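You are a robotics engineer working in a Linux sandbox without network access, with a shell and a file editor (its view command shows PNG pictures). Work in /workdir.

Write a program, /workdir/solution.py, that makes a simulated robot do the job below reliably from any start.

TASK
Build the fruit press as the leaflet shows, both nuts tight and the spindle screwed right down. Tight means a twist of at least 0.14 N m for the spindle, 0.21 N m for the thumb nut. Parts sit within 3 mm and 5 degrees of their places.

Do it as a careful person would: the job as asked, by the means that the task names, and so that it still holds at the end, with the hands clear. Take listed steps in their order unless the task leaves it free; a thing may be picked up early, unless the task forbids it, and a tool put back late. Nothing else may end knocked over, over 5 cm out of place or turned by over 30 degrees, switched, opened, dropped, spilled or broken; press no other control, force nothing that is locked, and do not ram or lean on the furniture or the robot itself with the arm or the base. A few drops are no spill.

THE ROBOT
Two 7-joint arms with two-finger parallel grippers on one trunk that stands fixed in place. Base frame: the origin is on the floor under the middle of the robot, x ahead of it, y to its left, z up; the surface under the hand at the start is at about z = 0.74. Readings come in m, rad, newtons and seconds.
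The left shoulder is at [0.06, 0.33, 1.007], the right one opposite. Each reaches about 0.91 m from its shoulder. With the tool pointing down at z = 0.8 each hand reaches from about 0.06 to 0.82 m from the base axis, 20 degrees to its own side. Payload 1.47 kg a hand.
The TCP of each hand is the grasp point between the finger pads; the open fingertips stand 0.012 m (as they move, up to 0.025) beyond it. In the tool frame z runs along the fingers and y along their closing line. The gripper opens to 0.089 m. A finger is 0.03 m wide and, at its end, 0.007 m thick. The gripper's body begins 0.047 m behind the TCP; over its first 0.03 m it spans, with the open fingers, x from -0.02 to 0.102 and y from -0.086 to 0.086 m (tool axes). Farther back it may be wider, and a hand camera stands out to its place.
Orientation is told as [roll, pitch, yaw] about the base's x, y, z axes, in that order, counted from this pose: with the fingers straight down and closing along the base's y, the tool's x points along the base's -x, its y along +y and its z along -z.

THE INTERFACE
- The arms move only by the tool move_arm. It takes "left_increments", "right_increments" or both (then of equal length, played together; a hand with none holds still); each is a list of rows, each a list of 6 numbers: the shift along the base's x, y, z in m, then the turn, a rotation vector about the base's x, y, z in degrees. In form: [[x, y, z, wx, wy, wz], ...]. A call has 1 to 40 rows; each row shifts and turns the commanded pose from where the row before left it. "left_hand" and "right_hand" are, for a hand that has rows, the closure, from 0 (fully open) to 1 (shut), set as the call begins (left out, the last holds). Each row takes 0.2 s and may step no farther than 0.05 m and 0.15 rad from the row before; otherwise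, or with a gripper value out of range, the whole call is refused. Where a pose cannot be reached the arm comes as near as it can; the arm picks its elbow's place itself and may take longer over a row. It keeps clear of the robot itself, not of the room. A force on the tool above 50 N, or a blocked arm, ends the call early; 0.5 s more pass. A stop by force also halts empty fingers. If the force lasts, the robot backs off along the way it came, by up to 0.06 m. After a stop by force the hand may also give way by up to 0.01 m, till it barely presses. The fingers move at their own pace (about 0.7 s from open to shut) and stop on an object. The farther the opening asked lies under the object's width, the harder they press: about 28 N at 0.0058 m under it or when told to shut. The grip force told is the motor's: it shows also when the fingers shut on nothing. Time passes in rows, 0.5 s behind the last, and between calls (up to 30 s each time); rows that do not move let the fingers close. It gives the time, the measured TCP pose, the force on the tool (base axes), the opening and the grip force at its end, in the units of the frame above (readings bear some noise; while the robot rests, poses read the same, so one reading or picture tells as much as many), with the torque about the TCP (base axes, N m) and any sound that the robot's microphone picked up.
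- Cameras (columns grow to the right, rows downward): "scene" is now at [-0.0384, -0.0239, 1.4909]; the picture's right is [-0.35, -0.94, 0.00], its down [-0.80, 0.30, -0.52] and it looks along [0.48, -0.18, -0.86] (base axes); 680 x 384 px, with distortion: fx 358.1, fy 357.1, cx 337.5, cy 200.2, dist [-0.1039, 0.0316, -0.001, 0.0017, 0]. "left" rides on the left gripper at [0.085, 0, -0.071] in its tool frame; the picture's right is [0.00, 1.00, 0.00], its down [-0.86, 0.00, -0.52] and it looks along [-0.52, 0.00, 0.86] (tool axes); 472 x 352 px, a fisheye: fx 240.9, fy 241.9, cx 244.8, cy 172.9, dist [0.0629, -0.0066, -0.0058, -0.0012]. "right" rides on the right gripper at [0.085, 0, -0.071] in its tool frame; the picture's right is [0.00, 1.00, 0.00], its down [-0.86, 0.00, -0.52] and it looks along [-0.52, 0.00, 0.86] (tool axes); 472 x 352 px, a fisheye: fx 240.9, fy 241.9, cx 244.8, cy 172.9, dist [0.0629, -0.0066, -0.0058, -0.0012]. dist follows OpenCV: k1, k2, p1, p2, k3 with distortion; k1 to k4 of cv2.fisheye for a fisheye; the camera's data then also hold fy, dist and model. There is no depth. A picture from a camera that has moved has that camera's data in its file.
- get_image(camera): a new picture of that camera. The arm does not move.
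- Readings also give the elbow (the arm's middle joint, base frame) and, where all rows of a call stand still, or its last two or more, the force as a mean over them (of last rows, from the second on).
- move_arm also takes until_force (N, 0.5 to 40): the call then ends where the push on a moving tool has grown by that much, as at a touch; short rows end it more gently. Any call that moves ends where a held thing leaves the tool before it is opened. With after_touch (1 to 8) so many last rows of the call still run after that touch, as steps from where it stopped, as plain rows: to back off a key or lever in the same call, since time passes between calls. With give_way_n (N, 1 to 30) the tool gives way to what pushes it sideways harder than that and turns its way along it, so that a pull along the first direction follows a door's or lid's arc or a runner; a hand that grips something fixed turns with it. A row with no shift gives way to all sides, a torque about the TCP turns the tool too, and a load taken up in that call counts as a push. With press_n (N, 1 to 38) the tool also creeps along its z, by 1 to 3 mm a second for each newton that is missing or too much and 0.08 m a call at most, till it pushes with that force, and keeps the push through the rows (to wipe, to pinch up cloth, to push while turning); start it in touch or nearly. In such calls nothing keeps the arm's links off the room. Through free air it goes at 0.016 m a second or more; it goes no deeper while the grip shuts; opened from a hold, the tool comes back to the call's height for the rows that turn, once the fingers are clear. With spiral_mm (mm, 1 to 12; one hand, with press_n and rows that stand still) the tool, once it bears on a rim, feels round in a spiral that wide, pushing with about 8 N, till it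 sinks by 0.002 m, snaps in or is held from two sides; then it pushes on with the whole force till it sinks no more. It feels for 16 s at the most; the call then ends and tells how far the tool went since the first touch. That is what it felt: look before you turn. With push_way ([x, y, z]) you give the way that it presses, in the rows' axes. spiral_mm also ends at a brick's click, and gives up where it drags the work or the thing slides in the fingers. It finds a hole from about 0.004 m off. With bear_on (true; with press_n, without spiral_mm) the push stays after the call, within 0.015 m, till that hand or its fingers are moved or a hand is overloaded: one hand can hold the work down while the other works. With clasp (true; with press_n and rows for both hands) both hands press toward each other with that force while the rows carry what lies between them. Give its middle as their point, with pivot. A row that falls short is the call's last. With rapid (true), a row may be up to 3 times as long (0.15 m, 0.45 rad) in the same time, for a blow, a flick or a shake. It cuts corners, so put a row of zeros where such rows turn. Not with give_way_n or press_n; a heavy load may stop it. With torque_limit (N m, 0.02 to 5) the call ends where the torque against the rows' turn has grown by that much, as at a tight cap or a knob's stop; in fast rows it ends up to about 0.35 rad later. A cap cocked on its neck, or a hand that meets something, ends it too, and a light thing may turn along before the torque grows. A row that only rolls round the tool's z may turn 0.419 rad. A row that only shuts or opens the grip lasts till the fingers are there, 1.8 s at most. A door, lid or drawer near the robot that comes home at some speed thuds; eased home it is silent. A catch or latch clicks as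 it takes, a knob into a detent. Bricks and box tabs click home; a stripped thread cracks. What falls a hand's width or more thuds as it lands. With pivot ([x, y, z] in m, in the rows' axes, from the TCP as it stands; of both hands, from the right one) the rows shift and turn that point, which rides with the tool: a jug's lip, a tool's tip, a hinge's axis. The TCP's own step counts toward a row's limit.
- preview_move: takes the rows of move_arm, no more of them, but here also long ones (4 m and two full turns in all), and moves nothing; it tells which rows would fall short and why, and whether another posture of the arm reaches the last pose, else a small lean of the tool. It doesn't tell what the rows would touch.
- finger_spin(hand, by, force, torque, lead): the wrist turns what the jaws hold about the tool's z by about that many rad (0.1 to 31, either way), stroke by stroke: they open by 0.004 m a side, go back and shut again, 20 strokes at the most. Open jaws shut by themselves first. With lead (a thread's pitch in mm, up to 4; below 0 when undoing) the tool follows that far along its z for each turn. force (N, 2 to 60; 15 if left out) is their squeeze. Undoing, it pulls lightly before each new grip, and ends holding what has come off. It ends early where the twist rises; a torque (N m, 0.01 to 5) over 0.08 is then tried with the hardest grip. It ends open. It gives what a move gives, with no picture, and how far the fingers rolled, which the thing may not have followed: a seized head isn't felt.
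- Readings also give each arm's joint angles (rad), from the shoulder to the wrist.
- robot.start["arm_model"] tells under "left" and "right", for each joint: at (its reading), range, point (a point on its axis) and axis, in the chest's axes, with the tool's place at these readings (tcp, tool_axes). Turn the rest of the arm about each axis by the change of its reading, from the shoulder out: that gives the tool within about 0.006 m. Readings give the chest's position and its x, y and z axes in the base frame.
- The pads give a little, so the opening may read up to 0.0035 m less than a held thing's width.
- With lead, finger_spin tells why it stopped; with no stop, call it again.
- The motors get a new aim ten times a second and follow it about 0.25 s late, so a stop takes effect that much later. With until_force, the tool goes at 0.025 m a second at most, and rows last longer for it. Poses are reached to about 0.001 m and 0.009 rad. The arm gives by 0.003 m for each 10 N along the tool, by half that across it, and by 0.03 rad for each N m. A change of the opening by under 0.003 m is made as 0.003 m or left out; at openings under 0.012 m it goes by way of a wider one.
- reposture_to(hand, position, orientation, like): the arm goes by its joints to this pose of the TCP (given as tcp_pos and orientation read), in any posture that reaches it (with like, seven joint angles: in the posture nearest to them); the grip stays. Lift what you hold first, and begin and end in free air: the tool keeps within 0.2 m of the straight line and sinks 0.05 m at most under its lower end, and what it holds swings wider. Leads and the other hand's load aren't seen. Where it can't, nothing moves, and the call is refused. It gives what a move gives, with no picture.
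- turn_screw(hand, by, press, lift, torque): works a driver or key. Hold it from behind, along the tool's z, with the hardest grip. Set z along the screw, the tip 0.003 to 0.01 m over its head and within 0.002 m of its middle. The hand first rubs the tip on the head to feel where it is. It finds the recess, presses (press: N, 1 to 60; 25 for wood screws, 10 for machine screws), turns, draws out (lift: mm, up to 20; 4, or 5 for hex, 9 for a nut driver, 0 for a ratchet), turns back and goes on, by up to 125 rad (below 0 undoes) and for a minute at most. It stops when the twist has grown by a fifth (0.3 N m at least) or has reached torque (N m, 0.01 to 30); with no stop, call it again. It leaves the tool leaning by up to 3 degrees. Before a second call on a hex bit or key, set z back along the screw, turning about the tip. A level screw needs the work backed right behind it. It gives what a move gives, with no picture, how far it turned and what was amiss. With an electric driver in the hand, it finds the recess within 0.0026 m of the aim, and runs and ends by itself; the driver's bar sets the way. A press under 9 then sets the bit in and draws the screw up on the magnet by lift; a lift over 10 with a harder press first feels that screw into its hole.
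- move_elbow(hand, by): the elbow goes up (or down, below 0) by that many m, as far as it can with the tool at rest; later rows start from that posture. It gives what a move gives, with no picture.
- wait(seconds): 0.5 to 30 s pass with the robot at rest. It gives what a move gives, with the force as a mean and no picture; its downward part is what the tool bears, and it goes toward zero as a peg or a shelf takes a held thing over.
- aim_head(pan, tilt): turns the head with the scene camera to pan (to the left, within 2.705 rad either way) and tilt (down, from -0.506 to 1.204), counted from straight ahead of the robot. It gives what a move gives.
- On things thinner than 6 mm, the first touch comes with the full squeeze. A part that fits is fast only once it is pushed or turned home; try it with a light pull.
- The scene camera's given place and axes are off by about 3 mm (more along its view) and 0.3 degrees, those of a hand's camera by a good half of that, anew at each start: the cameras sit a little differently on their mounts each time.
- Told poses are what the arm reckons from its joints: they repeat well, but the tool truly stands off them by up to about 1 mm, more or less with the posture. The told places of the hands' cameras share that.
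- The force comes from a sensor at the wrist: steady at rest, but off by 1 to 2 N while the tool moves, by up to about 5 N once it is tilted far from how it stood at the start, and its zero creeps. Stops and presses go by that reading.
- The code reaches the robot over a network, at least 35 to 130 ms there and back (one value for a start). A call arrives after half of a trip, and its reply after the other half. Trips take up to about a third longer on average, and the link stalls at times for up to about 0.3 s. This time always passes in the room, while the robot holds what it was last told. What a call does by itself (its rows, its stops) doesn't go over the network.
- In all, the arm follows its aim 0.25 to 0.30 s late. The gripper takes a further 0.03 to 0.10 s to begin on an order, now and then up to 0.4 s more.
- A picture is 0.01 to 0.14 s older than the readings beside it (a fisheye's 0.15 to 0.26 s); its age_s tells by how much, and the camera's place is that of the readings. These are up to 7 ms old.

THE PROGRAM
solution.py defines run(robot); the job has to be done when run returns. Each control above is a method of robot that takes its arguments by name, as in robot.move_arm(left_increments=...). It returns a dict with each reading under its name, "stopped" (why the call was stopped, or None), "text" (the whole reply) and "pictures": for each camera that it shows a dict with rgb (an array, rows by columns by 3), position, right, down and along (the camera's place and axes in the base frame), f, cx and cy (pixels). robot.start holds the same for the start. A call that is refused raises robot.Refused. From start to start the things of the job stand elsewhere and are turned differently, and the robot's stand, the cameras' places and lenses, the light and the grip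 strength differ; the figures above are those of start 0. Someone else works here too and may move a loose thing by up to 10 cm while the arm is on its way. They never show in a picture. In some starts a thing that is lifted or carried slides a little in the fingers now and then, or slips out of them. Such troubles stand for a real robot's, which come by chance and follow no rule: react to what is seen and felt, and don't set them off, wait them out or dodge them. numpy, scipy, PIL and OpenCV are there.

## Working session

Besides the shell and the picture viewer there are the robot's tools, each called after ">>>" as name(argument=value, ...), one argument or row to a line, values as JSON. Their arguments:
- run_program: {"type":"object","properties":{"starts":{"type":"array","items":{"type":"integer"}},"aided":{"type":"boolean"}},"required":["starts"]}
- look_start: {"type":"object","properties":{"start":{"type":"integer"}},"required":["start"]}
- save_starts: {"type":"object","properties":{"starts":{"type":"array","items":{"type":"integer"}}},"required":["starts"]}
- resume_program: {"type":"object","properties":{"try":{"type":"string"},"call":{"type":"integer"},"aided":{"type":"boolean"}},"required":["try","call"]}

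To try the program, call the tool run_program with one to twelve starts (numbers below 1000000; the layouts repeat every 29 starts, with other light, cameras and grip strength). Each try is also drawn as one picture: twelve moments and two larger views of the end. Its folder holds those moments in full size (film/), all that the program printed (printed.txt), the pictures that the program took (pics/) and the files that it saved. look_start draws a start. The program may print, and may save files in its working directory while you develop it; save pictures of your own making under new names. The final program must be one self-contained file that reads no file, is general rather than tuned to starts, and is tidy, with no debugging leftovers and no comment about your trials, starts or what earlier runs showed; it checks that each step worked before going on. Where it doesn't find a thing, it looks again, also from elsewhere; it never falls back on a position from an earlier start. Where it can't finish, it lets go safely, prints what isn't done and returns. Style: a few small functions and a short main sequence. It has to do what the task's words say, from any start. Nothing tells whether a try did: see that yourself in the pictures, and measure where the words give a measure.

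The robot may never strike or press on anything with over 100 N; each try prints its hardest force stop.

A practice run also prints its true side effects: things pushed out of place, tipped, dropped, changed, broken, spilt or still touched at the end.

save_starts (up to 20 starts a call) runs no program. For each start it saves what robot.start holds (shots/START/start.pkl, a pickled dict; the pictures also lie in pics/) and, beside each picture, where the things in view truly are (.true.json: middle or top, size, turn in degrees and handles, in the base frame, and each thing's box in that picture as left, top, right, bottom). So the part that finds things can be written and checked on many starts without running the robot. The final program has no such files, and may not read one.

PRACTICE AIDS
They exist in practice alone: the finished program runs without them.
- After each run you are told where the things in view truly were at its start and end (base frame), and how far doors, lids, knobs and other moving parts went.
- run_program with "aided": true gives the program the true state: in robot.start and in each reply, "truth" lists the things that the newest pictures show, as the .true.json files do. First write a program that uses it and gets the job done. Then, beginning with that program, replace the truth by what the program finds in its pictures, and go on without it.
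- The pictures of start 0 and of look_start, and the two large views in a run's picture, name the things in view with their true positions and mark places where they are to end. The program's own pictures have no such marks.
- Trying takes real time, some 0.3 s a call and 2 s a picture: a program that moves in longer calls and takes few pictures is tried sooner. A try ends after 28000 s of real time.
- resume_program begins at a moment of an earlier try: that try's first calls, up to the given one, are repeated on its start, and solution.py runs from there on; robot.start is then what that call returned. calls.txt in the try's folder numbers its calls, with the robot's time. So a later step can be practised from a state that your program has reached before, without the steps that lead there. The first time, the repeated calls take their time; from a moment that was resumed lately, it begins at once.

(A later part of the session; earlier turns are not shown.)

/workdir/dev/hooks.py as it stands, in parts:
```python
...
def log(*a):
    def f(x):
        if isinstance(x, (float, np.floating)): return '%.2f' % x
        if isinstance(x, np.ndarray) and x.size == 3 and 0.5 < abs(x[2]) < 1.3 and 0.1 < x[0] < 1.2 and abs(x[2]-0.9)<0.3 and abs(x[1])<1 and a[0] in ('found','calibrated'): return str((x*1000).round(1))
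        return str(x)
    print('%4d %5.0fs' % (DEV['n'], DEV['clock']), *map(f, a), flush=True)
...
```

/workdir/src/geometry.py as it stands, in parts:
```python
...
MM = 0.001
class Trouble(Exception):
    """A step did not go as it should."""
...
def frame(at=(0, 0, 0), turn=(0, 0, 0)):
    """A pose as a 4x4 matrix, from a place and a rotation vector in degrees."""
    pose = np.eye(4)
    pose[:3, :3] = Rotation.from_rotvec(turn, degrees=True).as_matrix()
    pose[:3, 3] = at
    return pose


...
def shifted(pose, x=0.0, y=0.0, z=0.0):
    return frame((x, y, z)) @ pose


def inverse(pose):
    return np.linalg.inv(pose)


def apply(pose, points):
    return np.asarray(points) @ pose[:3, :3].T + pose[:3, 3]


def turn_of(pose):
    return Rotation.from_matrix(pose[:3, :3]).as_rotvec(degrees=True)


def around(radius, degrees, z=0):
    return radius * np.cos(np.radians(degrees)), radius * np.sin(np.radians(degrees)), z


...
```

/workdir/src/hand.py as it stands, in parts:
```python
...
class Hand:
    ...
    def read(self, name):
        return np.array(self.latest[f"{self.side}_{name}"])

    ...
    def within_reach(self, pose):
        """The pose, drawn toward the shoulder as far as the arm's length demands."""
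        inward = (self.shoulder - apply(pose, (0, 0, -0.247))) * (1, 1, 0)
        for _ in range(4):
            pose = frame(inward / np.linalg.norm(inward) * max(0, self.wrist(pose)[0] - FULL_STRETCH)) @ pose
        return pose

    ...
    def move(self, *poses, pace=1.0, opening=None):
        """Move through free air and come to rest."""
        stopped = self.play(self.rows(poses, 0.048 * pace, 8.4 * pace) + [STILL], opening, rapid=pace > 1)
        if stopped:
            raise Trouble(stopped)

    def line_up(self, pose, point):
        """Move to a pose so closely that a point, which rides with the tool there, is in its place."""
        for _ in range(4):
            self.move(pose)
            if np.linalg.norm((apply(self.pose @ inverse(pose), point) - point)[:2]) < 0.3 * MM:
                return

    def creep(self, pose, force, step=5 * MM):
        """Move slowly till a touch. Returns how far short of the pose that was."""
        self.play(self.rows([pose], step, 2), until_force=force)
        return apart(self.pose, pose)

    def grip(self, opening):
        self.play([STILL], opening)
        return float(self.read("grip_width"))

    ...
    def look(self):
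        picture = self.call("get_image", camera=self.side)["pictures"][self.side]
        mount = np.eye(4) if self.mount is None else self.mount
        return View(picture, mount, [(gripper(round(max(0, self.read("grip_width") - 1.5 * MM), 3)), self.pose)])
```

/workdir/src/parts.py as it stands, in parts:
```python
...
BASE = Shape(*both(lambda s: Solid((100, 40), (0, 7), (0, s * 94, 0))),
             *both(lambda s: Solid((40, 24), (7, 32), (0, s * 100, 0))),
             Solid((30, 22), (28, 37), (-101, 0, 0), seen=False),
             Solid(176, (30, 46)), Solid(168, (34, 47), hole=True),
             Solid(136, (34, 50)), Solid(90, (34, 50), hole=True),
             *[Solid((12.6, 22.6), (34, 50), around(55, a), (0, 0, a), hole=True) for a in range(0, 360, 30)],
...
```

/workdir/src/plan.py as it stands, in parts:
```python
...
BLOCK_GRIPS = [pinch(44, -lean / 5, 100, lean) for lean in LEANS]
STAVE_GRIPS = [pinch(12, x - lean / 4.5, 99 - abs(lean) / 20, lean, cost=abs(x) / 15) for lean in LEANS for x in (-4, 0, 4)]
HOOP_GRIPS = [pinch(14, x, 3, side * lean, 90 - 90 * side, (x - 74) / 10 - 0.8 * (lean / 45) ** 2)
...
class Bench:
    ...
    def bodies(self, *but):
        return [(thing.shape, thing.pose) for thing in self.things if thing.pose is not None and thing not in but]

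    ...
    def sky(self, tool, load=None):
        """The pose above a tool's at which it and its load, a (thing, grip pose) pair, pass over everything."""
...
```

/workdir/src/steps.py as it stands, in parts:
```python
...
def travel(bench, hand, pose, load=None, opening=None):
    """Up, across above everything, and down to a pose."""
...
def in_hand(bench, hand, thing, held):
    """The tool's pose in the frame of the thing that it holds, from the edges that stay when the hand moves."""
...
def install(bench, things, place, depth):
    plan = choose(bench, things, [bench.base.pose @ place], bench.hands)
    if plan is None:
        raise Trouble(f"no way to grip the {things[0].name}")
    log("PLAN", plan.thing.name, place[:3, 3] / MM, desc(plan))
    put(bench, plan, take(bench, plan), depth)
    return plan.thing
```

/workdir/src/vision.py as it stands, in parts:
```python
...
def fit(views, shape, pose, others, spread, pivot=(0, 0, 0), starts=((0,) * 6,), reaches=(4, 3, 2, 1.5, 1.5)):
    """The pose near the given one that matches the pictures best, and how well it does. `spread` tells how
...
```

```bash
cd /workdir && cat src/steps.py dev/hooks.py dev/build.sh dev/e2.py dev/common.py dev/fits.py
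```

```text
# ---------------------------------------------------------------- looking about

STATIONS = (0.36, 45), (0.60, 42), (0.56, 8), (0.56, -26), (0.34, -38), (0.30, 2)
TABLE = (0.15, -0.92), (1.0, 0.38)
LYING_SPINDLE = frame((0, 0, 11 * MM)) @ frame(turn=(-85, 0, 0)) @ frame((0, 0, -58 * MM))


def travel(bench, hand, pose, load=None, opening=None):
    """Up, across above everything, and down to a pose."""
    if hand is not bench.busy:
        park(bench, bench.busy)
        bench.busy = hand

    def column(foot):
        rise = bench.sky(foot, load)[2, 3] - foot[2, 3]
        top = hand.within_reach(shifted(foot, z=rise))
        count = 4 if np.linalg.norm((top - foot)[:2, 3]) > MM else 1
        return [hand.within_reach(shifted(foot, z=z)) for z in np.linspace(0, rise, count + 1)[1:] if rise > MM]

    above = np.linalg.norm((pose - hand.pose)[:2, 3]) < 0.02 and load
    hand.move(*([] if above else column(hand.pose)), *column(pose)[::-1], pose, pace=1 if load else 1.6, opening=opening)


def park(bench, hand):
    hand.move(hand.within_reach(bench.sky(hand.pose)))
    hand.reposture(aimed((0.25, hand.sign * 0.55, 1.1), hand.sign * 45))


def look_at(bench, hand, target, turn=0, lean=-18):
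    """A view of a point from above everything."""
    tool = aimed((0, 0, 0), bearing_of(target - hand.shoulder) + turn, lean)
    sight, camera = apply(tool, (-0.31, 0, 0.95)), apply(tool, (0.085, 0, -0.071))
    height = bench.sky(tool)[2, 3] + 0.01
    at = target - camera + sight * (height + camera[2] - target[2]) / sight[2]
    travel(bench, hand, hand.within_reach(frame(at) @ tool), opening=FULL_OPENING)
    return hand.look()


def sweep(bench):
    hand, views = bench.right, []
    for radius, heading in STATIONS:
        pose = aimed(hand.shoulder * (1, 1, 0) + around(radius, heading, 1.07), heading, -18)
        if bench.busy is not hand:
            park(bench, bench.busy)
            hand.reposture(pose)
            bench.busy = hand
        travel(bench, hand, pose, opening=FULL_OPENING)
        views.append(hand.look())
    return views


def calibrate(bench, hand):
    """Learn how the hand's camera truly sits, from views of the base."""
    base = bench.base
    views = [look_at(bench, hand, apply(base.pose, (0, 0, 0.05)), turn, lean)
             for turn, lean in ((0, -18), (-85, -10), (-85, -35), (0, 10), (85, -35), (85, -10))]
    pivot = frame(base.pose[:3, 3])
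    for _ in range(2):
        mount, pose = views[0].mount, base.pose
        values, match = adjust(views, BASE, lambda view, v: (nudged(pose, v, pivot), view.told @ nudged(mount, v[6:], np.eye(4))),
                               (5, 5, 2, 0, 0, 2, 2, 2, 2, 0.3, 0.3, 0.3), bench.bodies(base))
        base.pose, hand.mount = nudged(pose, values, pivot), nudged(mount, values[6:], np.eye(4))
        for view in views:
            view.mount = hand.mount
    log("calibrated", hand.side, match, hand.mount[:3, 3] / MM, turn_of(hand.mount), base.pose[:3, 3], turn_of(base.pose))


def find(bench, thing, views, low, high):
    others = bench.bodies(thing, *bench.staves) if thing is bench.rack else bench.bodies(thing)
    shape = FULL_RACK if thing is bench.rack else thing.shape
    rest, yaws = (LYING_SPINDLE, range(0, 360, 8)) if thing is bench.spindle else (UPRIGHT, thing.yaws)
    score, pose = search(views, shape, thing.colour, rest, yaws, low, high, others, count=1)[0]
    thing.pose, match = fit(views, shape, pose, others)
    log("found", thing.name, score, match, thing.pose[:3, 3], bearing_of(thing.pose[:3, 0]))
    if thing is bench.rack:
        for stave, pocket in zip(bench.staves, POCKETS):
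            stave.pose = thing.pose @ pocket


def survey(bench):
    views = sweep(bench)
    bench.leaflet.pose = leaflet_foot(views, (0.45, -0.92), (1.3, 0.5))
    find(bench, bench.base, views, *TABLE)
    calibrate(bench, bench.right)
    for view in views:
        view.mount = bench.right.mount
    for thing in bench.things[2:]:
        if thing not in bench.staves:
            find(bench, thing, views, *TABLE)


def locate(bench, thing):
    middle = thing.pose[:3, 3]
    view = look_at(bench, bench.right, middle)
    reach = 0.12 + thing.shape.high[0]
    find(bench, thing, [view], middle - reach, middle + reach)


# ---------------------------------------------------------------- picking and placing

def take(bench, plan):
    """Grip a thing and lift it."""
    hand, thing, grip = plan.hand, plan.thing, plan.grip
    if hand.mount is None:
        calibrate(bench, hand)
    travel(bench, hand, backed(plan.pick, APPROACH), opening=grip.wide)
    view, planned, racked = hand.look(), thing.pose, bench.racked()
    if thing in racked:
        pose, match = fit([view], bench.loaded_rack(), bench.rack.pose, bench.bodies(bench.rack, *racked), (3, 3, 0, 0, 0, 0.5), reaches=(6, 4, 3, 2, 1.5))
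        log("rack", match, (pose - bench.rack.pose)[:3, 3] / MM, turn_of(pose @ inverse(bench.rack.pose)))
        for carried in (*racked, bench.rack):
            carried.pose = pose @ inverse(bench.rack.pose) @ carried.pose
        pose, match = fit([view], thing.shape, thing.pose, bench.bodies(thing), (0.5, 0.5, 0, 0, 0, 0.3), reaches=(1.5, 1.5))
    else:
        pose, match = fit([view], thing.shape, thing.pose, bench.bodies(thing), spread=(3, 3, 0, 0, 0, 2 * (thing.period > 90)))
    log("hover", thing.name, match, (pose - thing.pose)[:3, 3] / MM, turn_of(pose @ inverse(thing.pose)))
    change, thing.pose = pose @ inverse(planned), pose
    pick = change @ plan.pick
    hand.line_up(backed(pick, 20 * MM), pick[:3, 3])
    short = hand.creep(pick, 4)
    width = hand.grip(0)
    log("gripped", short / MM, width / MM, hand.read("contact_force"))
    if short > 2 * MM or not -4 * MM < width - grip.width < 2 * MM:
        raise Trouble(f"the grip on the {thing.name} failed")
    held = grip.pose
    thing.pose = None
    hand.move(*(change @ pose for pose in plan.lift[:1] + plan.lift[3::3] + plan.lift[-1:]), pace=0.6)
    return held


def in_hand(bench, hand, thing, held):
    """The tool's pose in the frame of the thing that it holds, from the edges that stay when the hand moves."""
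    first = hand.look()
    hand.move(hand.within_reach(hand.pose @ frame((5 * MM, 5 * MM, -5 * MM))))
    view = hand.look()
    view.images.append(first.image)
    pose, match = fit([view], thing.shape, hand.pose @ inverse(held), (), (1.5, 0.7, 1, 1, 1.5, 0.5), hand.pose, reaches=(5, 4, 3, 2, 1.5, 1.5))
    change = inverse(hand.pose) @ pose @ held
    log("in hand", thing.name, match, change[:3, 3] / MM, turn_of(change), "foot", (inverse(hand.pose) @ pose - inverse(held))[:3, 3] / MM)
    return inverse(pose) @ hand.pose


PROBES = [(0, 0), *(around(2 * MM, a)[:2] for a in (0, 180, 90, 270)), *(around(3.2 * MM, a)[:2] for a in range(45, 360, 90))]


def put(bench, plan, held, depth):
    hand, thing, base = plan.hand, plan.thing, bench.base
    travel(bench, hand, hand.within_reach(bench.sky(plan.goal @ held, (thing, held))), (thing, held))
    held = in_hand(bench, hand, thing, held)
    travel(bench, hand, shifted(plan.goal @ held, z=depth + 8 * MM), (thing, held))
    seen, match = fit([hand.look()], BASE, base.pose, [*bench.bodies(base), (thing.shape, hand.pose @ inverse(held))], (2, 2, 0.5, 0, 0, 0.3))
    log("base", match, (seen - base.pose)[:3, 3] / MM, turn_of(seen @ inverse(base.pose)))
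    for probe in PROBES:
        place = seen @ inverse(base.pose) @ plan.goal @ frame((*probe, 0))
        goal = place @ held
        hand.line_up(shifted(goal, z=depth + 4 * MM), place[:3, 3] + (0, 0, depth + 4 * MM))
        hand.creep(shifted(goal, z=-4 * MM), 4, 3 * MM)
        short = (hand.pose - goal)[2, 3]
        log("touch", np.array(probe) / MM, (hand.pose - goal)[:3, 3] / MM, hand.read("contact_force"), hand.read("moment"), hand.read("elbow"))
        if 2.5 * MM < short < depth - 2 * MM:
            hand.look()
            hand.creep(shifted(hand.pose, z=-short - 6 * MM), 10, 3 * MM)
            short = (hand.pose - goal)[2, 3]
            log("push", (hand.pose - goal)[:3, 3] / MM, hand.read("contact_force"), hand.read("moment"))
        if short < 2.5 * MM:
            break
        hand.look()
        hand.move(shifted(hand.pose, z=depth + 4 * MM - short))
    else:
        raise Trouble("does not go in")
    hand.grip(plan.grip.loose)
    thing.pose = plan.goal
    hand.move(hand.within_reach(shifted(hand.pose, z=0.05)))
    pose, match = fit([hand.look()], thing.shape, thing.pose, bench.bodies(thing), (3, 3, 3, 2, 2, 3))
    log("placed", match, (pose - thing.pose)[:3, 3] / MM, turn_of(pose @ inverse(thing.pose)))


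def install(bench, things, place, depth):
    plan = choose(bench, things, [bench.base.pose @ place], bench.hands)
    if plan is None:
        raise Trouble(f"no way to grip the {things[0].name}")
    log("PLAN", plan.thing.name, place[:3, 3] / MM, desc(plan))
    put(bench, plan, take(bench, plan), depth)
    return plan.thing


import pickle, sys, time, traceback, os
np.set_printoptions(precision=2, suppress=True, linewidth=200)
DEV = dict(n=0, views=0, clock=0, fits=[])
def log(*a):
    def f(x):
        if isinstance(x, (float, np.floating)): return '%.2f' % x
        if isinstance(x, np.ndarray) and x.size == 3 and 0.5 < abs(x[2]) < 1.3 and 0.1 < x[0] < 1.2 and abs(x[2]-0.9)<0.3 and abs(x[1])<1 and a[0] in ('found','calibrated'): return str((x*1000).round(1))
        return str(x)
    print('%4d %5.0fs' % (DEV['n'], DEV['clock']), *map(f, a), flush=True)
def desc(p):
    g=p.grip.pose; tip=apply(g,(0,0,finger_reach(p.grip.width)))*1000
    lean=np.degrees(np.arcsin(-g[2,0]))
    return '%s x%.0f lean%.0f tw%.0f/%.0f st%.2f'%(p.hand.side[0],tip[0],lean,p.hand.wrist(p.pick)[1],p.hand.wrist(p.goal@g)[1],p.hand.wrist(p.pick)[0])
_call = Hand.call
def call(self, control, **k):
    DEV['n'] += 1
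    r = _call(self, control, **k)
    DEV['clock'] = r.get('clock', DEV['clock'])
    with open('trace.txt', 'a') as f:
        s = self.side
        kk = {a: (len(b) if a.endswith('increments') else b) for a, b in k.items() if a not in ('like',)}
        f.write(f"{DEV['n']} {DEV['clock']:.1f} {control} {kk} -> {r.get(s+'_tcp_pos')} F{r.get(s+'_contact_force')} M{r.get(s+'_moment')} w{r.get(s+'_grip_width')} q{r.get(s+'_joint angles')} {r.get('stopped') or ''} {[(a,b) for a,b in r.items() if not a.startswith(('left_','right_','chest','head','clock','text','pictures','stopped','truth'))]}\n")
    return r
Hand.call = call
_look = Hand.look
def look(self):
    v = _look(self); v.n = DEV['n']; v.tool = self.pose
    os.makedirs('v', exist_ok=True)
    pickle.dump(dict(pic=v.lens, mount=v.mount, tool=self.pose, width=float(self.read('grip_width'))), open(f'v/{v.n}.pkl', 'wb'))
    return v
Hand.look = look
SHAPES = {id(v): k for k, v in list(globals().items()) if isinstance(v, Shape)}
_fit = fit
def fit(views, shape, pose, others=(), *a, **k):
    out = _fit(views, shape, pose, others, *a, **k)
    with open('fits.pkl', 'ab') as f:
        pickle.dump(dict(views=[v.n for v in views], mount=views[0].mount, nimg=len(views[0].images), shape=SHAPES.get(id(shape)), guess=pose, pose=out[0], match=out[1], a=a, k=k,
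                         others=[(SHAPES.get(id(s)), p) for s, p in others if id(s) in SHAPES]), f)
    return out
def save(bench, tag, **extra):
    pickle.dump(dict(poses=[t.pose for t in bench.things], mounts=[h.mount for h in bench.hands], busy=bench.busy.side, n=DEV['n'], **extra), open(f'state_{tag}.pkl', 'wb'))
    log('SAVED', tag)
def restore(bench, path):
    s = pickle.load(open('/workdir/runs/' + path, 'rb'))
    for t, p in zip(bench.things, s['poses']): t.pose = p
    for h, m in zip(bench.hands, s['mounts']): h.mount = m
    bench.busy = getattr(bench, s['busy']); DEV['n'] = s['n']
    return s
cd /workdir; cat src/geometry.py src/parts.py src/vision.py src/search.py src/hand.py src/plan.py src/steps.py dev/hooks.py $1 > solution.py; python -c "import ast;ast.parse(open('solution.py').read())"
def Z(z,a=0,x=0,y=0): return frame((x*MM,y*MM,z*MM),(0,0,a))
def run(robot):
    b=Bench(robot)
    restore(b,'009_start0/state_block.pkl')
    locate(b,b.rack)
    left=list(b.staves)
    for a in (90,270,60,120,240,300,30,150,210,330,0,180):
        left.remove(install(b,left,Z(34,a+90,*around(55,a)[:2]),0.016)); save(b,f's{a}')
    locate(b,b.black_hoop); install(b,[b.black_hoop],Z(50),0.094); save(b,'black')
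    locate(b,b.red_hoop); install(b,[b.red_hoop],Z(127),0.018); save(b,'red')
    locate(b,b.bar); install(b,[b.bar],Z(184,90),0.030); save(b,'bar')
import sys,pickle,json,glob,time
sys.path.insert(0,'/workdir/dev')
from mont import mont,load
import os
for f in ['geometry','parts','vision','search','hand','plan','steps']:
    if os.path.exists(f'/workdir/src/{f}.py'): exec(compile(open(f'/workdir/src/{f}.py').read(),f'/workdir/src/{f}.py','exec'))
np.set_printoptions(precision=4,suppress=True,linewidth=170)
def start(i): return pickle.load(open(f'/workdir/shots/{i}/start.pkl','rb'))
def truth(i):
    th={}
    for c in ['scene','left','right']:
        for t in json.load(open(f'/workdir/shots/{i}/pics/000_{c}.true.json'))['things']: th[(t['name'],tuple(t['centre']))]=t
    return list(th.values())
def yaw(T): return np.degrees(np.arctan2(T[1,0],T[0,0]))
def draw(v,things,others=(),pad=14,step=2*MM,box=None,size=None,scale=3,name='',full=False,gain=1.3):
    pts=[v.project(apply(pose,v.outline(shape,pose,[*others,*[t for t in things if t[1] is not pose]],step)[0])) for shape,pose in things]
    pts=np.vstack(pts) if pts else np.zeros((0,2))
    h,w=v.image.shape[:2]
    if len(pts)==0 or full: lo,hi=np.array([0,0]),np.array([w,h])
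    else: lo=np.maximum(pts.min(0)-pad,0).astype(int); hi=np.minimum(pts.max(0)+pad,(w,h)).astype(int)
    if box is not None: lo,hi=np.array(box[:2]),np.array(box[2:])
    if size: scale=size/max(hi-lo)
    im=np.clip(v.lens['rgb'][lo[1]:hi[1],lo[0]:hi[0],::-1]*float(gain),0,255).astype(np.uint8)
    im=cv2.resize(im,None,fx=scale,fy=scale,interpolation=cv2.INTER_CUBIC)
    for p in (pts-lo+.5)*scale-.5: cv2.circle(im,tuple(np.round(p*16).astype(int)),10 if scale>1.5 else 4,(0,255,0),-1,cv2.LINE_AA,4)
    cv2.putText(im,name,(3,14),0,0.5,(0,255,255),1)
    return im
def survey_views(s):
    d=glob.glob(f'/workdir/runs/*_start{s}/survey.pkl')[0]
    return [View(pic,np.eye(4),[(gripper(FULL_OPENING),tool)]) for pic,tool,j in pickle.load(open(d,'rb'))]
"""usage: fits.py run cols size sel...   sel = view numbers (all fits of that view) ; rN = raw view"""
import sys; sys.path.insert(0,'/workdir/dev')
from common import *
def rundir(r): return sorted(glob.glob(f'/workdir/runs/{r}*'))[0]
def getview(run,n,mount=None):
    d=pickle.load(open(f'{rundir(run)}/v/{n}.pkl','rb')); v=View(d['pic'],d['mount'] if mount is None else mount,[(gripper(round(d['width'],3)),d['tool'])]); v.tool=d['tool']; v.n=n; v.width=d['width']; return v
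def fits(run):
    out=[]
    with open(f'{rundir(run)}/fits.pkl','rb') as f:
        while True:
            try: out.append(pickle.load(f))
            except EOFError: return out
def others(f): return [(globals()[s],p) for s,p in f['others']]
if __name__=='__main__':
    run,cols,size=sys.argv[1],int(sys.argv[2]),int(sys.argv[3]); ims=[]; F=fits(run)
    for a in sys.argv[4:]:
        if a[0]=='r':
            a,_,box=a.partition(':'); box=list(map(int,box.split(','))) if box else None
            ims.append(draw(getview(run,int(a[1:])),[],size=size,name=a,box=box)); continue
        for f in F:
            if f['views']==[int(a)]:
                ims.append(draw(getview(run,int(a),f['mount']),[(globals()[f['shape']],f['pose'])],others(f),size=size,name=f"{a} {f['shape']} {f['match']:.2f}",step=3*MM))
    mont(ims,cols)
```

View /workdir/start0/pics/000_scene.png

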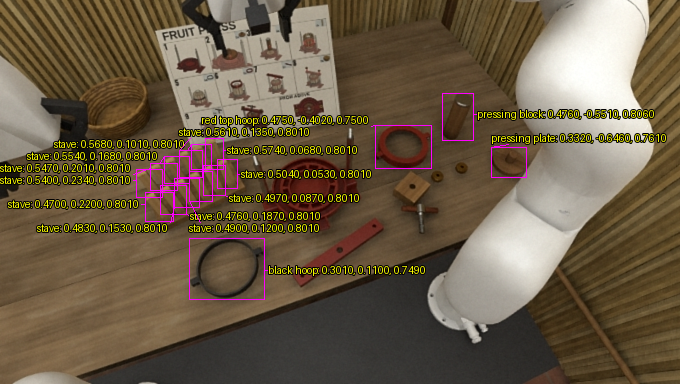

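```bash
cd /workdir && ls runs | tail -20; ls runs/010_start0 runs/010_start0/film; cat runs/010_start0/printed.txt | cut -c1-170 | head -120; cat dev/mont.py
```

```text
003_start0
004_start0
005_start0
006_start0
007_start0
008_start29
008_start30
008_start31
008_start32
008_start33
008_start34
008_start35
008_start36
008_start37
008_start38
009_start0
010_start0
011_start0
runs/010_start0:
calls.txt
film
film.png
fits.pkl
pics
printed.txt
solution.py
state_s120.pkl
state_s150.pkl
state_s210.pkl
state_s240.pkl
state_s270.pkl
state_s30.pkl
state_s300.pkl
state_s330.pkl
state_s60.pkl
state_s90.pkl
trace.txt
v

runs/010_start0/film:
00_0s.png
01_20s.png
02_58s.png
03_86s.png
04_106s.png
05_129s.png
06_153s.png
07_184s.png
08_220s.png
09_285s.png
10_342s.png
11_385s.png
  59   109s found rack 0.65 0.69 [521.5 142.4 740. ] 101.73
  59   109s PLAN stave [ 0. 55. 34.] r x-3 lean30 tw58/-35 st0.60
  61   115s hover stave 0.70 [-1.15  1.45  0.  ] [ 0.    0.   -0.65]
  64   119s gripped 0.34 12.00 [-0.1  0.2  0. ]
  67   128s in hand stave 0.80 [-1.27  0.13  0.67] [-0.68 -0.35  0.41]
  67   128s base 0.81 [-0.43 -0.07  0.  ] [ 0.    0.   -0.08]
  69   131s touch [0.31 0.51 0.8 ] [ 0.5 -0.5  0.2] [ 0.   -0.12 -0.02]
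  72   134s placed 0.90 [ 0.72 -0.01 -0.24] [-0.12 -0.56  0.28]
  72   134s SAVED s90
  72   134s PLAN stave [ -0. -55.  34.] r x-3 lean30 tw-106/-22 st0.53
  74   138s hover stave 0.77 [-1.38 -0.49  0.  ] [0.   0.   0.71]
  77   142s gripped 0.75 12.00 [ 0.  -0.4  0.1]
  80   150s in hand stave 0.82 [-1.    0.41  0.13] [ 0.67 -0.35 -0.42]
  80   150s base 0.78 [-0.7  0.1  0. ] [ 0.    0.   -0.07]
  82   154s touch [0.48 0.08 0.64] [0.7 0.  0.3] [ 0.03 -0.07 -0.01]
  85   156s placed 0.91 [-0.    0.05  0.43] [ 0.28 -0.25 -0.3 ]
  85   156s SAVED s270
  85   156s PLAN stave [27.5  47.63 34.  ] r x-3 lean30 tw-109/-60 st0.54
  87   161s hover stave 0.62 [-1.12 -0.97  0.  ] [0.   0.   0.62]
  90   165s gripped 0.44 12.00 [ 0.  -0.3  0. ]
  93   172s in hand stave 0.77 [-0.71  0.86  0.89] [ 0.64 -0.75 -0.46]
  93   172s base 0.83 [-0.7  -0.22  0.  ] [ 0.    0.   -0.14]
  95   175s touch [0.58 0.27 0.04] [ 0.2 -0.4  0.4] [0. 0. 0.]
  98   178s placed 0.93 [ 0.54 -0.25  0.22] [-0.03 -0.47 -0.65]
  98   178s SAVED s60
  98   178s PLAN stave [-27.5   47.63  34.  ] r x3 lean-30 tw69/-11 st0.55
 100   184s hover stave 0.69 [-0.2   0.09  0.  ] [0.   0.   0.54]
 103   188s gripped 0.99 12.00 [ 0.3 -0.4 -0.1]
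 106   195s in hand stave 0.66 [-1.2  -0.4  -0.99] [-0.29  0.84 -0.16]
 106   195s base 0.84 [-0.3  -0.38  0.  ] [ 0.    0.   -0.09]
 108   199s touch [ 0.2   0.59 -0.26] [ 0.1 -0.4  1.3] [0.01 0.02 0.02]
 111   201s placed 0.81 [ 1.31 -0.11 -1.6 ] [-0.18 -0.8  -2.68]
 111   201s SAVED s120
 111   201s PLAN stave [-27.5  -47.63  34.  ] r x3 lean-30 tw66/-69 st0.57
 113   206s hover stave 0.54 [0.19 0.72 0.  ] [ 0.    0.   -0.25]
 116   211s gripped 0.76 12.00 [ 0.2 -0.6 -0.1]
 119   220s in hand stave 0.80 [-0.85  0.68 -0.33] [-0.3   0.35  0.08]
 119   220s base 0.84 [-0.25  1.02  0.  ] [ 0.    0.   -0.26]
 121   224s touch [ 0.23 -0.66 -0.18] [ 0.5 -0.5  0.8] [0.   0.02 0.  ]
 124   226s placed 0.83 [-2.06 -0.11 -0.52] [-0.12  0.28  1.21]
 124   226s SAVED s240
 124   226s PLAN stave [ 27.5  -47.63  34.  ] r x-3 lean30 tw-111/7 st0.47
 126   231s hover stave 0.62 [-0.82 -0.22  0.  ] [0.   0.   0.53]
 129   235s gripped 0.87 12.00 [ 0.3 -0.4 -0.1]
 132   244s in hand stave 0.83 [-0.75 -0.18  1.31] [ 0.92 -0.23 -0.45]
 132   244s base 0.84 [-0.13 -1.13  0.  ] [ 0.    0.   -0.14]
 134   248s touch [0.56 0.46 0.68] [ 1.   0.  -0.4] [ 0.07 -0.07 -0.02]
 137   250s placed 0.90 [ 0.84 -0.08  0.03] [ 0.29 -0.37 -0.47]
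 137   250s SAVED s300
 137   250s PLAN stave [47.63 27.5  34.  ] r x3 lean-30 tw64/97 st0.58
 139   255s hover stave 0.63 [-0.09 -0.1   0.  ] [ 0.    0.   -0.22]
 142   259s gripped 0.57 12.00 [ 0.5 -0.3  0. ]
 145   265s in hand stave 0.57 [-0.16 -0.37 -0.23] [-0.04  0.65 -0.3 ]
 145   265s base 0.79 [ 1.42 -1.72  0.  ] [ 0.    0.   -0.26]
 147   268s touch [ 0.75  0.36 17.07] [ 0.3 -0.6 -0.1] [ 0.06  0.03 -0.01]
 149   285s spiral [-0.35  1.76 13.87] [ 0.3 -0.2  8.1] [-0.0014, 0.0016, -0.0033]
 152   288s placed 0.55 [-0.13  4.68  0.02] [ 3.04 -0.03  0.14]
 152   288s SAVED s30
 152   288s PLAN stave [-47.63  27.5   34.  ] r x-1 lean-15 tw60/26 st0.52
 154   293s hover stave 0.76 [-0.34  0.48  0.  ] [0.   0.   0.57]
 157   298s gripped 0.62 12.00 [ 0.4 -0.3  0.1]
 160   304s in hand stave 0.64 [-0.95  0.13 -0.23] [-0.19 -0.03 -0.09]
 160   304s base 0.79 [ 0.9  -0.62  0.  ] [0.   0.   0.09]
 162   308s touch [ 0.73  0.27 -0.1 ] [ 0.5 -0.2  0.1] [0.05 0.05 0.01]
 165   311s placed 0.75 [ 2.78 -3.34 -0.5 ] [-1.64 -1.28  0.22]
 165   311s SAVED s150
 165   311s PLAN stave [-47.63 -27.5   34.  ] r x3 lean-30 tw61/-100 st0.60
 167   315s hover stave 0.45 [ 0.22 -0.52  0.  ] [ 0.    0.   -0.04]
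 170   319s gripped 0.64 12.00 [ 0.3 -0.3 -0.1]
 173   330s in hand stave 0.66 [ 0.94  0.65 -0.87] [-0.38  0.81 -0.05]
 173   330s base 0.78 [-0.56  0.69  0.  ] [ 0.    0.   -0.35]
 175   332s touch [ 0.78  0.26 16.86] [0.5 0.  0.7] [ 0.    0.07 -0.04]
 177   342s spiral [ 4.98  2.76 -0.34] [ 0.1 -0.4  0.7] [0.0038, 0.0019, -0.0173]
 180   344s placed 0.73 [-2.25 -0.81  1.28] [-0.27  0.52 -0.2 ]
 180   344s SAVED s210
 180   344s PLAN stave [ 47.63 -27.5   34.  ] r x3 lean-15 tw52/39 st0.57
 182   351s hover stave 0.63 [-2.59  1.35  0.  ] [0.   0.   0.74]
 185   355s gripped 1.48 12.00 [ 0.4 -0.4  0.1]
 188   362s in hand stave 0.83 [-0.08 -0.61  0.86] [-0.5  -0.32 -0.28]
 188   362s base 0.70 [ 0.1  -0.84  0.  ] [ 0.    0.   -0.25]
 190   365s touch [0.58 0.43 1.69] [ 0.6 -0.7  0.7] [0.07 0.03 0.02]
 193   367s placed 0.79 [-0.05 -0.85 -0.71] [-0.08 -0.34 -0.44]
 193   367s SAVED s330
 193   367s PLAN stave [55.  0. 34.] r x0 lean0 tw51/63 st0.60
 195   372s hover stave 0.80 [-2.21  1.81  0.  ] [0.   0.   1.03]
 198   376s gripped 0.90 12.00 [ 0.1 -0.6  0.2]
 201   383s in hand stave 0.67 [ 0.61 -0.83 -0.54] [-0.12  0.24 -0.04]
 201   383s base 0.78 [-0.07 -0.42  0.  ] [ 0.    0.   -0.29]
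 203   385s touch [ 1.1   0.72 18.05] [ 0.4 -0.3  0.1] [ 0.05  0.04 -0.01]
Traceback (most recent call last):
  File "solution.py", line 891, in run
    left.remove(install(b,left,Z(34,a+90,*around(55,a)[:2]),0.016)); save(b,f's{a}')
                ~~~~~~~^^^^^^^^^^^^^^^^^^^^^^^^^^^^^^^^^^^^^^^^^^^
  File "solution.py", line 832, in install
    put(bench, plan, take(bench, plan), depth)
    ~~~^^^^^^^^^^^^^^^^^^^^^^^^^^^^^^^^^^^^^^^
  File "solution.py", line 817, in put
    raise Trouble("touched early")
<run_path>.Trouble: touched early
import sys,pickle,cv2,numpy as np
def mont(ims,cols,out='dev/a.png'):
    h=max(i.shape[0] for i in ims); w=max(i.shape[1] for i in ims)
    ims=[cv2.copyMakeBorder(i,0,h-i.shape[0],0,w-i.shape[1],0) for i in ims]
    ims+= [ims[0]*0]*(-len(ims)%cols)
    cv2.imwrite('/workdir/'+out,np.vstack([np.hstack(ims[j:j+cols]) for j in range(0,len(ims),cols)]))
def load(run,n): return pickle.load(open(f'/workdir/runs/{run}/{n}.pkl','rb'))['pic']
if __name__=='__main__':
    run,cols,scale=sys.argv[1],int(sys.argv[2]),float(sys.argv[3])
    ims=[]
    for n in sys.argv[4:]:
        im=np.clip(load(run,n)['rgb'][:,:,::-1]*1.3,0,255).astype(np.uint8)
        im=cv2.resize(im,None,fx=scale,fy=scale,interpolation=cv2.INTER_CUBIC)
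        cv2.putText(im,n,(5,20),0,0.6,(0,255,255),1); ims.append(im)
    mont(ims,cols)
```

View /workdir/runs/010_start0/film.png

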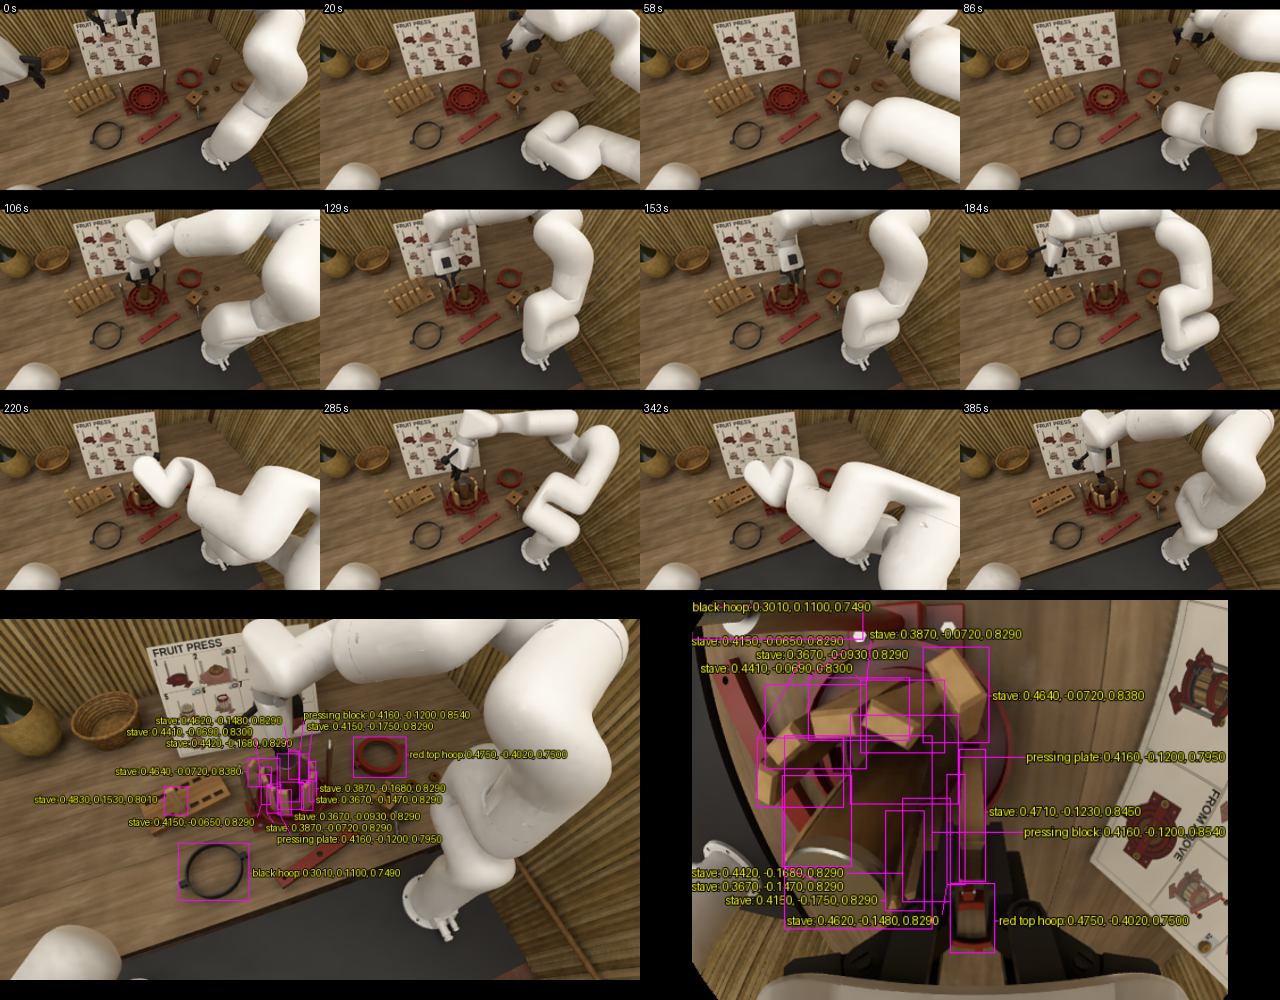

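```bash
cd /workdir && cat runs/011_start0/printed.txt | cut -c1-170 | head -80; ls dev/*.png start0/pics
```

```text
  59   109s found rack 0.61 0.64 [521.  142.5 740. ] 101.74
  59   109s PLAN stave [ 0. 55. 34.] r x-3 lean30 tw58/-35 st0.60
  61   116s rack 0.74 [-0.47  0.94  0.  ] [0.   0.   0.04]
  61   116s hover stave 0.64 [-0.12  0.47  0.  ] [0.   0.   0.01]
  67   123s gripped 0.40 12.00 [0.1 0.  0. ]
  72   132s in hand stave 0.86 [-0.93 -0.19 -0.35] [-0.72 -0.5   0.28] foot [-1.95  1.51  0.11]
  74   134s base 0.81 [ 0.57 -0.09  0.33] [ 0.    0.   -0.13]
  79   141s touch [0. 0.] [ 0.45 -0.24  0.49] [ 0.  -0.1  0. ] [ 0.02 -0.02 -0.01] [ 0.22 -0.3   1.26]
  82   143s placed 0.93 [ 1.35 -0.59 -0.59] [-0.08 -0.95  0.48]
  82   143s SAVED s90
  82   143s PLAN stave [ -0. -55.  34.] r x-3 lean30 tw-106/-22 st0.53
  84   147s rack 0.67 [-1.31  0.    0.  ] [0.   0.   0.21]
  84   147s hover stave 0.71 [ 0.3  -0.87  0.  ] [0.   0.   0.06]
  90   154s gripped 0.76 12.00 [-0.2 -0.4  0.1]
  95   162s in hand stave 0.84 [-1.34  0.24 -0.76] [0.3  1.3  0.12] foot [ 1.24 -0.24 -2.03]
  97   164s base 0.83 [-0.38 -0.17  0.22] [ 0.    0.   -0.08]
 102   170s touch [0. 0.] [ 0.06  0.42 19.48] [ 0.2 -0.4 -0.4] [ 0.06  0.02 -0.04] [ 0.18 -0.32  1.28]
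 109   176s touch [2. 0.] [-0.44  0.41 19.18] [ 0.  -0.2 -0.2] [ 0.03 -0.02 -0.01] [ 0.18 -0.32  1.28]
 116   182s touch [-2.  0.] [-0.14 -0.18 19.08] [ 0.  -0.3 -0.3] [ 0.04 -0.01 -0.02] [ 0.18 -0.32  1.28]
 123   189s touch [0. 2.] [ 0.17 -0.28 18.88] [ 0.3 -0.3 -0.3] [ 0.04  0.02 -0.03] [ 0.18 -0.32  1.28]
 130   195s touch [-0. -2.] [-0.15 -0.18 19.28] [ 0.1 -0.3 -0.2] [ 0.04 -0.01 -0.03] [ 0.18 -0.32  1.28]
 134   198s touch [2.26 2.26] [-0.49  0.24 18.58] [ 0.1 -0.4 -0.3] [ 0.06 -0.01 -0.03] [ 0.18 -0.32  1.28]
 141   204s touch [-2.26  2.26] [-0.47 -0.34 18.58] [ 0.  -0.5  0.2] [ 0.04 -0.01 -0.03] [ 0.18 -0.32  1.28]
 148   211s touch [-2.26 -2.26] [ 0.31  0.29 19.08] [ 0.1 -0.4 -0.2] [ 0.05  0.   -0.03] [ 0.18 -0.32  1.28]
 153   215s touch [ 2.26 -2.26] [ 0.69 -0.03 18.78] [-0.1 -0.1 -0.1] [ 0.05 -0.01 -0.02] [ 0.18 -0.32  1.28]
Traceback (most recent call last):
  File "solution.py", line 934, in run
    left.remove(install(b,left,Z(34,a+90,*around(55,a)[:2]),0.016)); save(b,f's{a}')
                ~~~~~~~^^^^^^^^^^^^^^^^^^^^^^^^^^^^^^^^^^^^^^^^^^^
  File "solution.py", line 875, in install
    put(bench, plan, take(bench, plan), depth)
    ~~~^^^^^^^^^^^^^^^^^^^^^^^^^^^^^^^^^^^^^^^
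  File "solution.py", line 862, in put
    raise Trouble("does not go in")
<run_path>.Trouble: does not go in
dev/a.png
dev/a29.png
dev/a34.png
dev/b.png
dev/m0.png
dev/m1.png
dev/m2.png
dev/m3.png
dev/m4.png
dev/s0.png

start0/pics:
000_left.json
000_left.png
000_right.json
000_right.png
000_scene.json
000_scene.png
```

```bash
cd /workdir && python - <<'EOF'
s=open('src/steps.py').read()
s=s.replace("(5, 5, 2, 0, 0, 2, 2, 2, 2, 0.3, 0.3, 0.3), bench.bodies(base))","(5, 5, 2, 0, 0, 2, 2, 2, 2, 0.3, 0.3, 0.3), bench.bodies(base), np.zeros(12), (6, 4, 3, 2, 1.5, 1.5))")
s=s.replace("thing.pose, match = fit(views, shape, pose, others)\n","thing.pose, match = fit(views, shape, pose, others, (3, 0, 3, 0, 4, 0) if thing is bench.spindle else (3, 3, 0, 0, 0, 3 * (thing.period > 90)))\n")
i=s.index("def in_hand("); j=s.index("def install(")
s=s[:i]+'''def in_hand(bench, hand, thing, held):
    """The tool's pose in the frame of the thing that it holds, from the edges that stay when the hand moves."""
    first = hand.look()
    hand.move(hand.within_reach(hand.pose @ frame((5 * MM, 5 * MM, -5 * MM))))
    view = hand.look()
    view.images.append(first.image)
    slips = [(0, 0, z, 0, pitch, 0) for z in (0, -2.5, -5) for pitch in (0, -2, 2)]
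    pose, match = fit([view], thing.shape, hand.pose @ inverse(held), (), (0.7, 0.5, 3, 1, 1.5, 0.5),
                      apply(held, (0, 0, 0.015)), slips, (3, 2, 1.5, 1.5))
    change = held @ inverse(hand.pose) @ pose
    log("in hand", thing.name, match, "foot", change[:3, 3] / MM, turn_of(change))
    return inverse(pose) @ hand.pose


PROBES = [(0, 0), (0, 0), *(around(2 * MM, a)[:2] for a in (0, 180, 90, 270))]


def enter(bench, plan, held, depth):
    """Bring the held thing through the mouth of its seat. Returns the tool's pose for the thing at home."""
    hand, thing, base = plan.hand, plan.thing, bench.base
    for probe in PROBES:
        travel(bench, hand, hand.within_reach(bench.sky(plan.goal @ held, (thing, held))), (thing, held))
        held = in_hand(bench, hand, thing, held)
        travel(bench, hand, shifted(plan.goal @ held, z=depth + 8 * MM), (thing, held))
        seen, match = fit([hand.look()], BASE, base.pose, [*bench.bodies(base), (thing.shape, hand.pose @ inverse(held))], (2, 2, 0.5, 0, 0, 0.3))
        log("base", match, (seen - base.pose)[:3, 3] / MM, turn_of(seen @ inverse(base.pose)))
        place = seen @ inverse(base.pose) @ plan.goal @ frame((*probe, 0))
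        home = place @ held
        hand.line_up(shifted(home, z=depth + 4 * MM), place[:3, 3] + (0, 0, depth + 4 * MM))
        hand.creep(shifted(home, z=depth - 5 * MM), 3, 1.5 * MM)
        log("mouth", np.array(probe) / MM, (hand.pose - home)[:3, 3] / MM, hand.read("contact_force"), hand.read("moment"))
        if (hand.pose - home)[2, 3] < depth - 3 * MM:
            return home
        hand.look()
    raise Trouble(f"the {thing.name} does not go in")


def put(bench, plan, held, depth):
    hand, thing = plan.hand, plan.thing
    home = enter(bench, plan, held, depth)
    hand.creep(shifted(home, z=-4 * MM), 8, 3 * MM)
    log("touch", (hand.pose - home)[:3, 3] / MM, hand.read("contact_force"), hand.read("moment"), hand.read("elbow"))
    hand.look()
    hand.grip(plan.grip.loose)
    thing.pose = plan.goal
    hand.move(hand.within_reach(shifted(hand.pose, z=0.05)))
    pose, match = fit([hand.look()], thing.shape, thing.pose, bench.bodies(thing), (3, 3, 3, 2, 2, 3))
    log("placed", match, (pose - thing.pose)[:3, 3] / MM, turn_of(pose @ inverse(thing.pose)))


'''+s[j:]
open('src/steps.py','w').write(s)
p=open('src/plan.py').read()
p=p.replace("cost=abs(x) / 15) for lean","cost=abs(x) / 15 + max(0, lean) / 60) for lean")
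open('src/plan.py','w').write(p)
EOF
sh dev/build.sh dev/e2.py
```

```text
(no output)
```

>>> resume_program(
  try="009_start0",
  call=57,
  aided=true,
)

```text
start 0: the program crashed; ended at 493 s after 297 calls; force stops 0; side effects: none; picture: runs/012_start0/film.png
truly, at the start (base frame, m): stave middle [0.476, 0.187, 0.801], turned -78.0 degrees; stave middle [0.554, 0.168, 0.801], turned -78.0 degrees; stave middle [0.497, 0.087, 0.801], turned -78.0 degrees; stave middle [0.568, 0.101, 0.801], turned -78.0 degrees; stave middle [0.54, 0.234, 0.801], turned -78.0 degrees; stave middle [0.49, 0.12, 0.801], turned -78.0 degrees; stave middle [0.574, 0.068, 0.801], turned -78.0 degrees; stave middle [0.504, 0.053, 0.801], turned -78.0 degrees; stave middle [0.547, 0.201, 0.801], turned -78.0 degrees; stave middle [0.47, 0.22, 0.801], turned -78.0 degrees; stave middle [0.561, 0.135, 0.801], turned -78.0 degrees; stave middle [0.483, 0.153, 0.801], turned -78.0 degrees; black hoop middle [0.301, 0.11, 0.749], turned -82.0 degrees; red top hoop middle [0.475, -0.402, 0.75], turned -84.0 degrees; pressing plate middle [0.332, -0.646, 0.761], turned -139.0 degrees; pressing block middle [0.476, -0.551, 0.806], turned 106.0 degrees
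truly, at the end (base frame, m): stave middle [0.415, -0.175, 0.829], turned 180.0 degrees; stave middle [0.463, -0.148, 0.829], turned -120.0 degrees; stave middle [0.387, -0.073, 0.829], turned -150.0 degrees; stave middle [0.367, -0.148, 0.829], turned 120.0 degrees; stave middle [0.462, -0.093, 0.829], turned -60.0 degrees; stave middle [0.388, -0.168, 0.829], turned 152.0 degrees; stave middle [0.367, -0.093, 0.829], turned -120.0 degrees; stave middle [0.442, -0.073, 0.829], turned -30.0 degrees; stave middle [0.606, 0.16, 0.752], turned 11.0 degrees; stave middle [0.415, -0.065, 0.829], turned 180.0 degrees; stave middle [0.47, -0.12, 0.829], turned -90.0 degrees; stave middle [0.442, -0.168, 0.829], turned -150.0 degrees; black hoop middle [0.301, 0.11, 0.749], turned -82.0 degrees; red top hoop middle [0.475, -0.402, 0.75], turned -84.0 degrees; pressing plate middle [0.416, -0.12, 0.795], turned -108.0 degrees; pressing block middle [0.416, -0.12, 0.854], turned 136.0 degrees
ave [ 47.63 -27.5   34.  ] r x3 lean-15 tw60/39 st0.60
 299   422s rack 0.52 [-0.72  1.55  0.  ] [0.   0.   0.26]
 299   422s hover stave 0.66 [-0.15  0.41  0.  ] [0.   0.   0.06]
 305   430s gripped 0.56 12.00 [ 0.2 -0.5  0.3]
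 310   437s in hand stave 0.70 foot [-1.48  0.57  0.56] [-0.17  0.52  0.28]
 312   439s base 0.68 [-0.14 -0.9  -0.64] [ 0.    0.   -0.25]
 317   445s mouth [0. 0.] [-0.28  0.93 11.24] [ 0.8  0.1 -0.1] [ 0.05 -0.01  0.  ]
 318   447s touch [ 0.92 -0.07  3.04] [0.6 0.  1. ] [ 0.12 -0.06  0.01] [ 0.09 -0.37  1.3 ]
 322   449s placed 0.79 [ 0.21 -1.13 -0.46] [-0.24 -0.3   0.41]
 322   449s SAVED s330
 322   449s PLAN stave [55.  0. 34.] r x0 lean0 tw59/63 st0.62
 324   455s rack 0.54 [-0.13 -1.27  0.  ] [ 0.    0.   -0.34]
 324   455s hover stave 0.49 [ 0.11 -0.75 -0.  ] [0.   0.   0.01]
 329   461s gripped 0.72 12.00 [-0.2 -0.3  0.5]
 334   467s in hand stave 0.82 foot [-0.5   0.07 -3.12] [-0.69 -0.01  0.21]
 336   469s base 0.80 [-0.18 -0.74 -0.75] [ 0.   0.  -0.4]
 341   475s mouth [0. 0.] [-0.26 -0.08 10.86] [ 0.  -0.5  0.2] [0.07 0.05 0.  ]
 342   477s touch [ 1.14  0.42 -0.94] [-0.2 -0.7  5.6] [0.06 0.   0.  ] [ 0.11 -0.27  1.29]
 346   479s placed 0.72 [ 0.55  0.39 -0.6 ] [ 0.15 -0.44 -0.69]
 346   479s SAVED s0
 346   479s PLAN stave [-55.   0.  34.] r x7 lean-30 tw63/68 st0.58
 348   485s rack 0.59 [0.01 0.19 0.  ] [ 0.  0. -0.]
 348   485s hover stave 0.70 [0.04 0.58 0.  ] [0.   0.   0.05]
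 353   491s gripped 1.22 12.00 [ 0.2 -0.2  0.1]
Traceback (most recent call last):
  File "solution.py", line 941, in run
    left.remove(install(b,left,Z(34,a+90,*around(55,a)[:2]),0.016)); save(b,f's{a}')
                ~~~~~~~^^^^^^^^^^^^^^^^^^^^^^^^^^^^^^^^^^^^^^^^^^^
  File "solution.py", line 882, in install
    put(bench, plan, take(bench, plan), depth)
                     ~~~~^^^^^^^^^^^^^
  File "solution.py", line 823, in take
    hand.move(*(change @ pose for pose in plan.lift[:1] + plan.lift[3::3] + plan.lift[-1:]), pace=0.6)
    ~~~~~~~~~^^^^^^^^^^^^^^^^^^^^^^^^^^^^^^^^^^^^^^^^^^^^^^^^^^^^^^^^^^^^^^^^^^^^^^^^^^^^^^^^^^^^^^^^^
  File "solution.py", line 487, in move
    raise Trouble(stopped)
<run_path>.Trouble: stopped in row 6 (right hand): the held thing left the tool; the commanded pose is now the measured one
```

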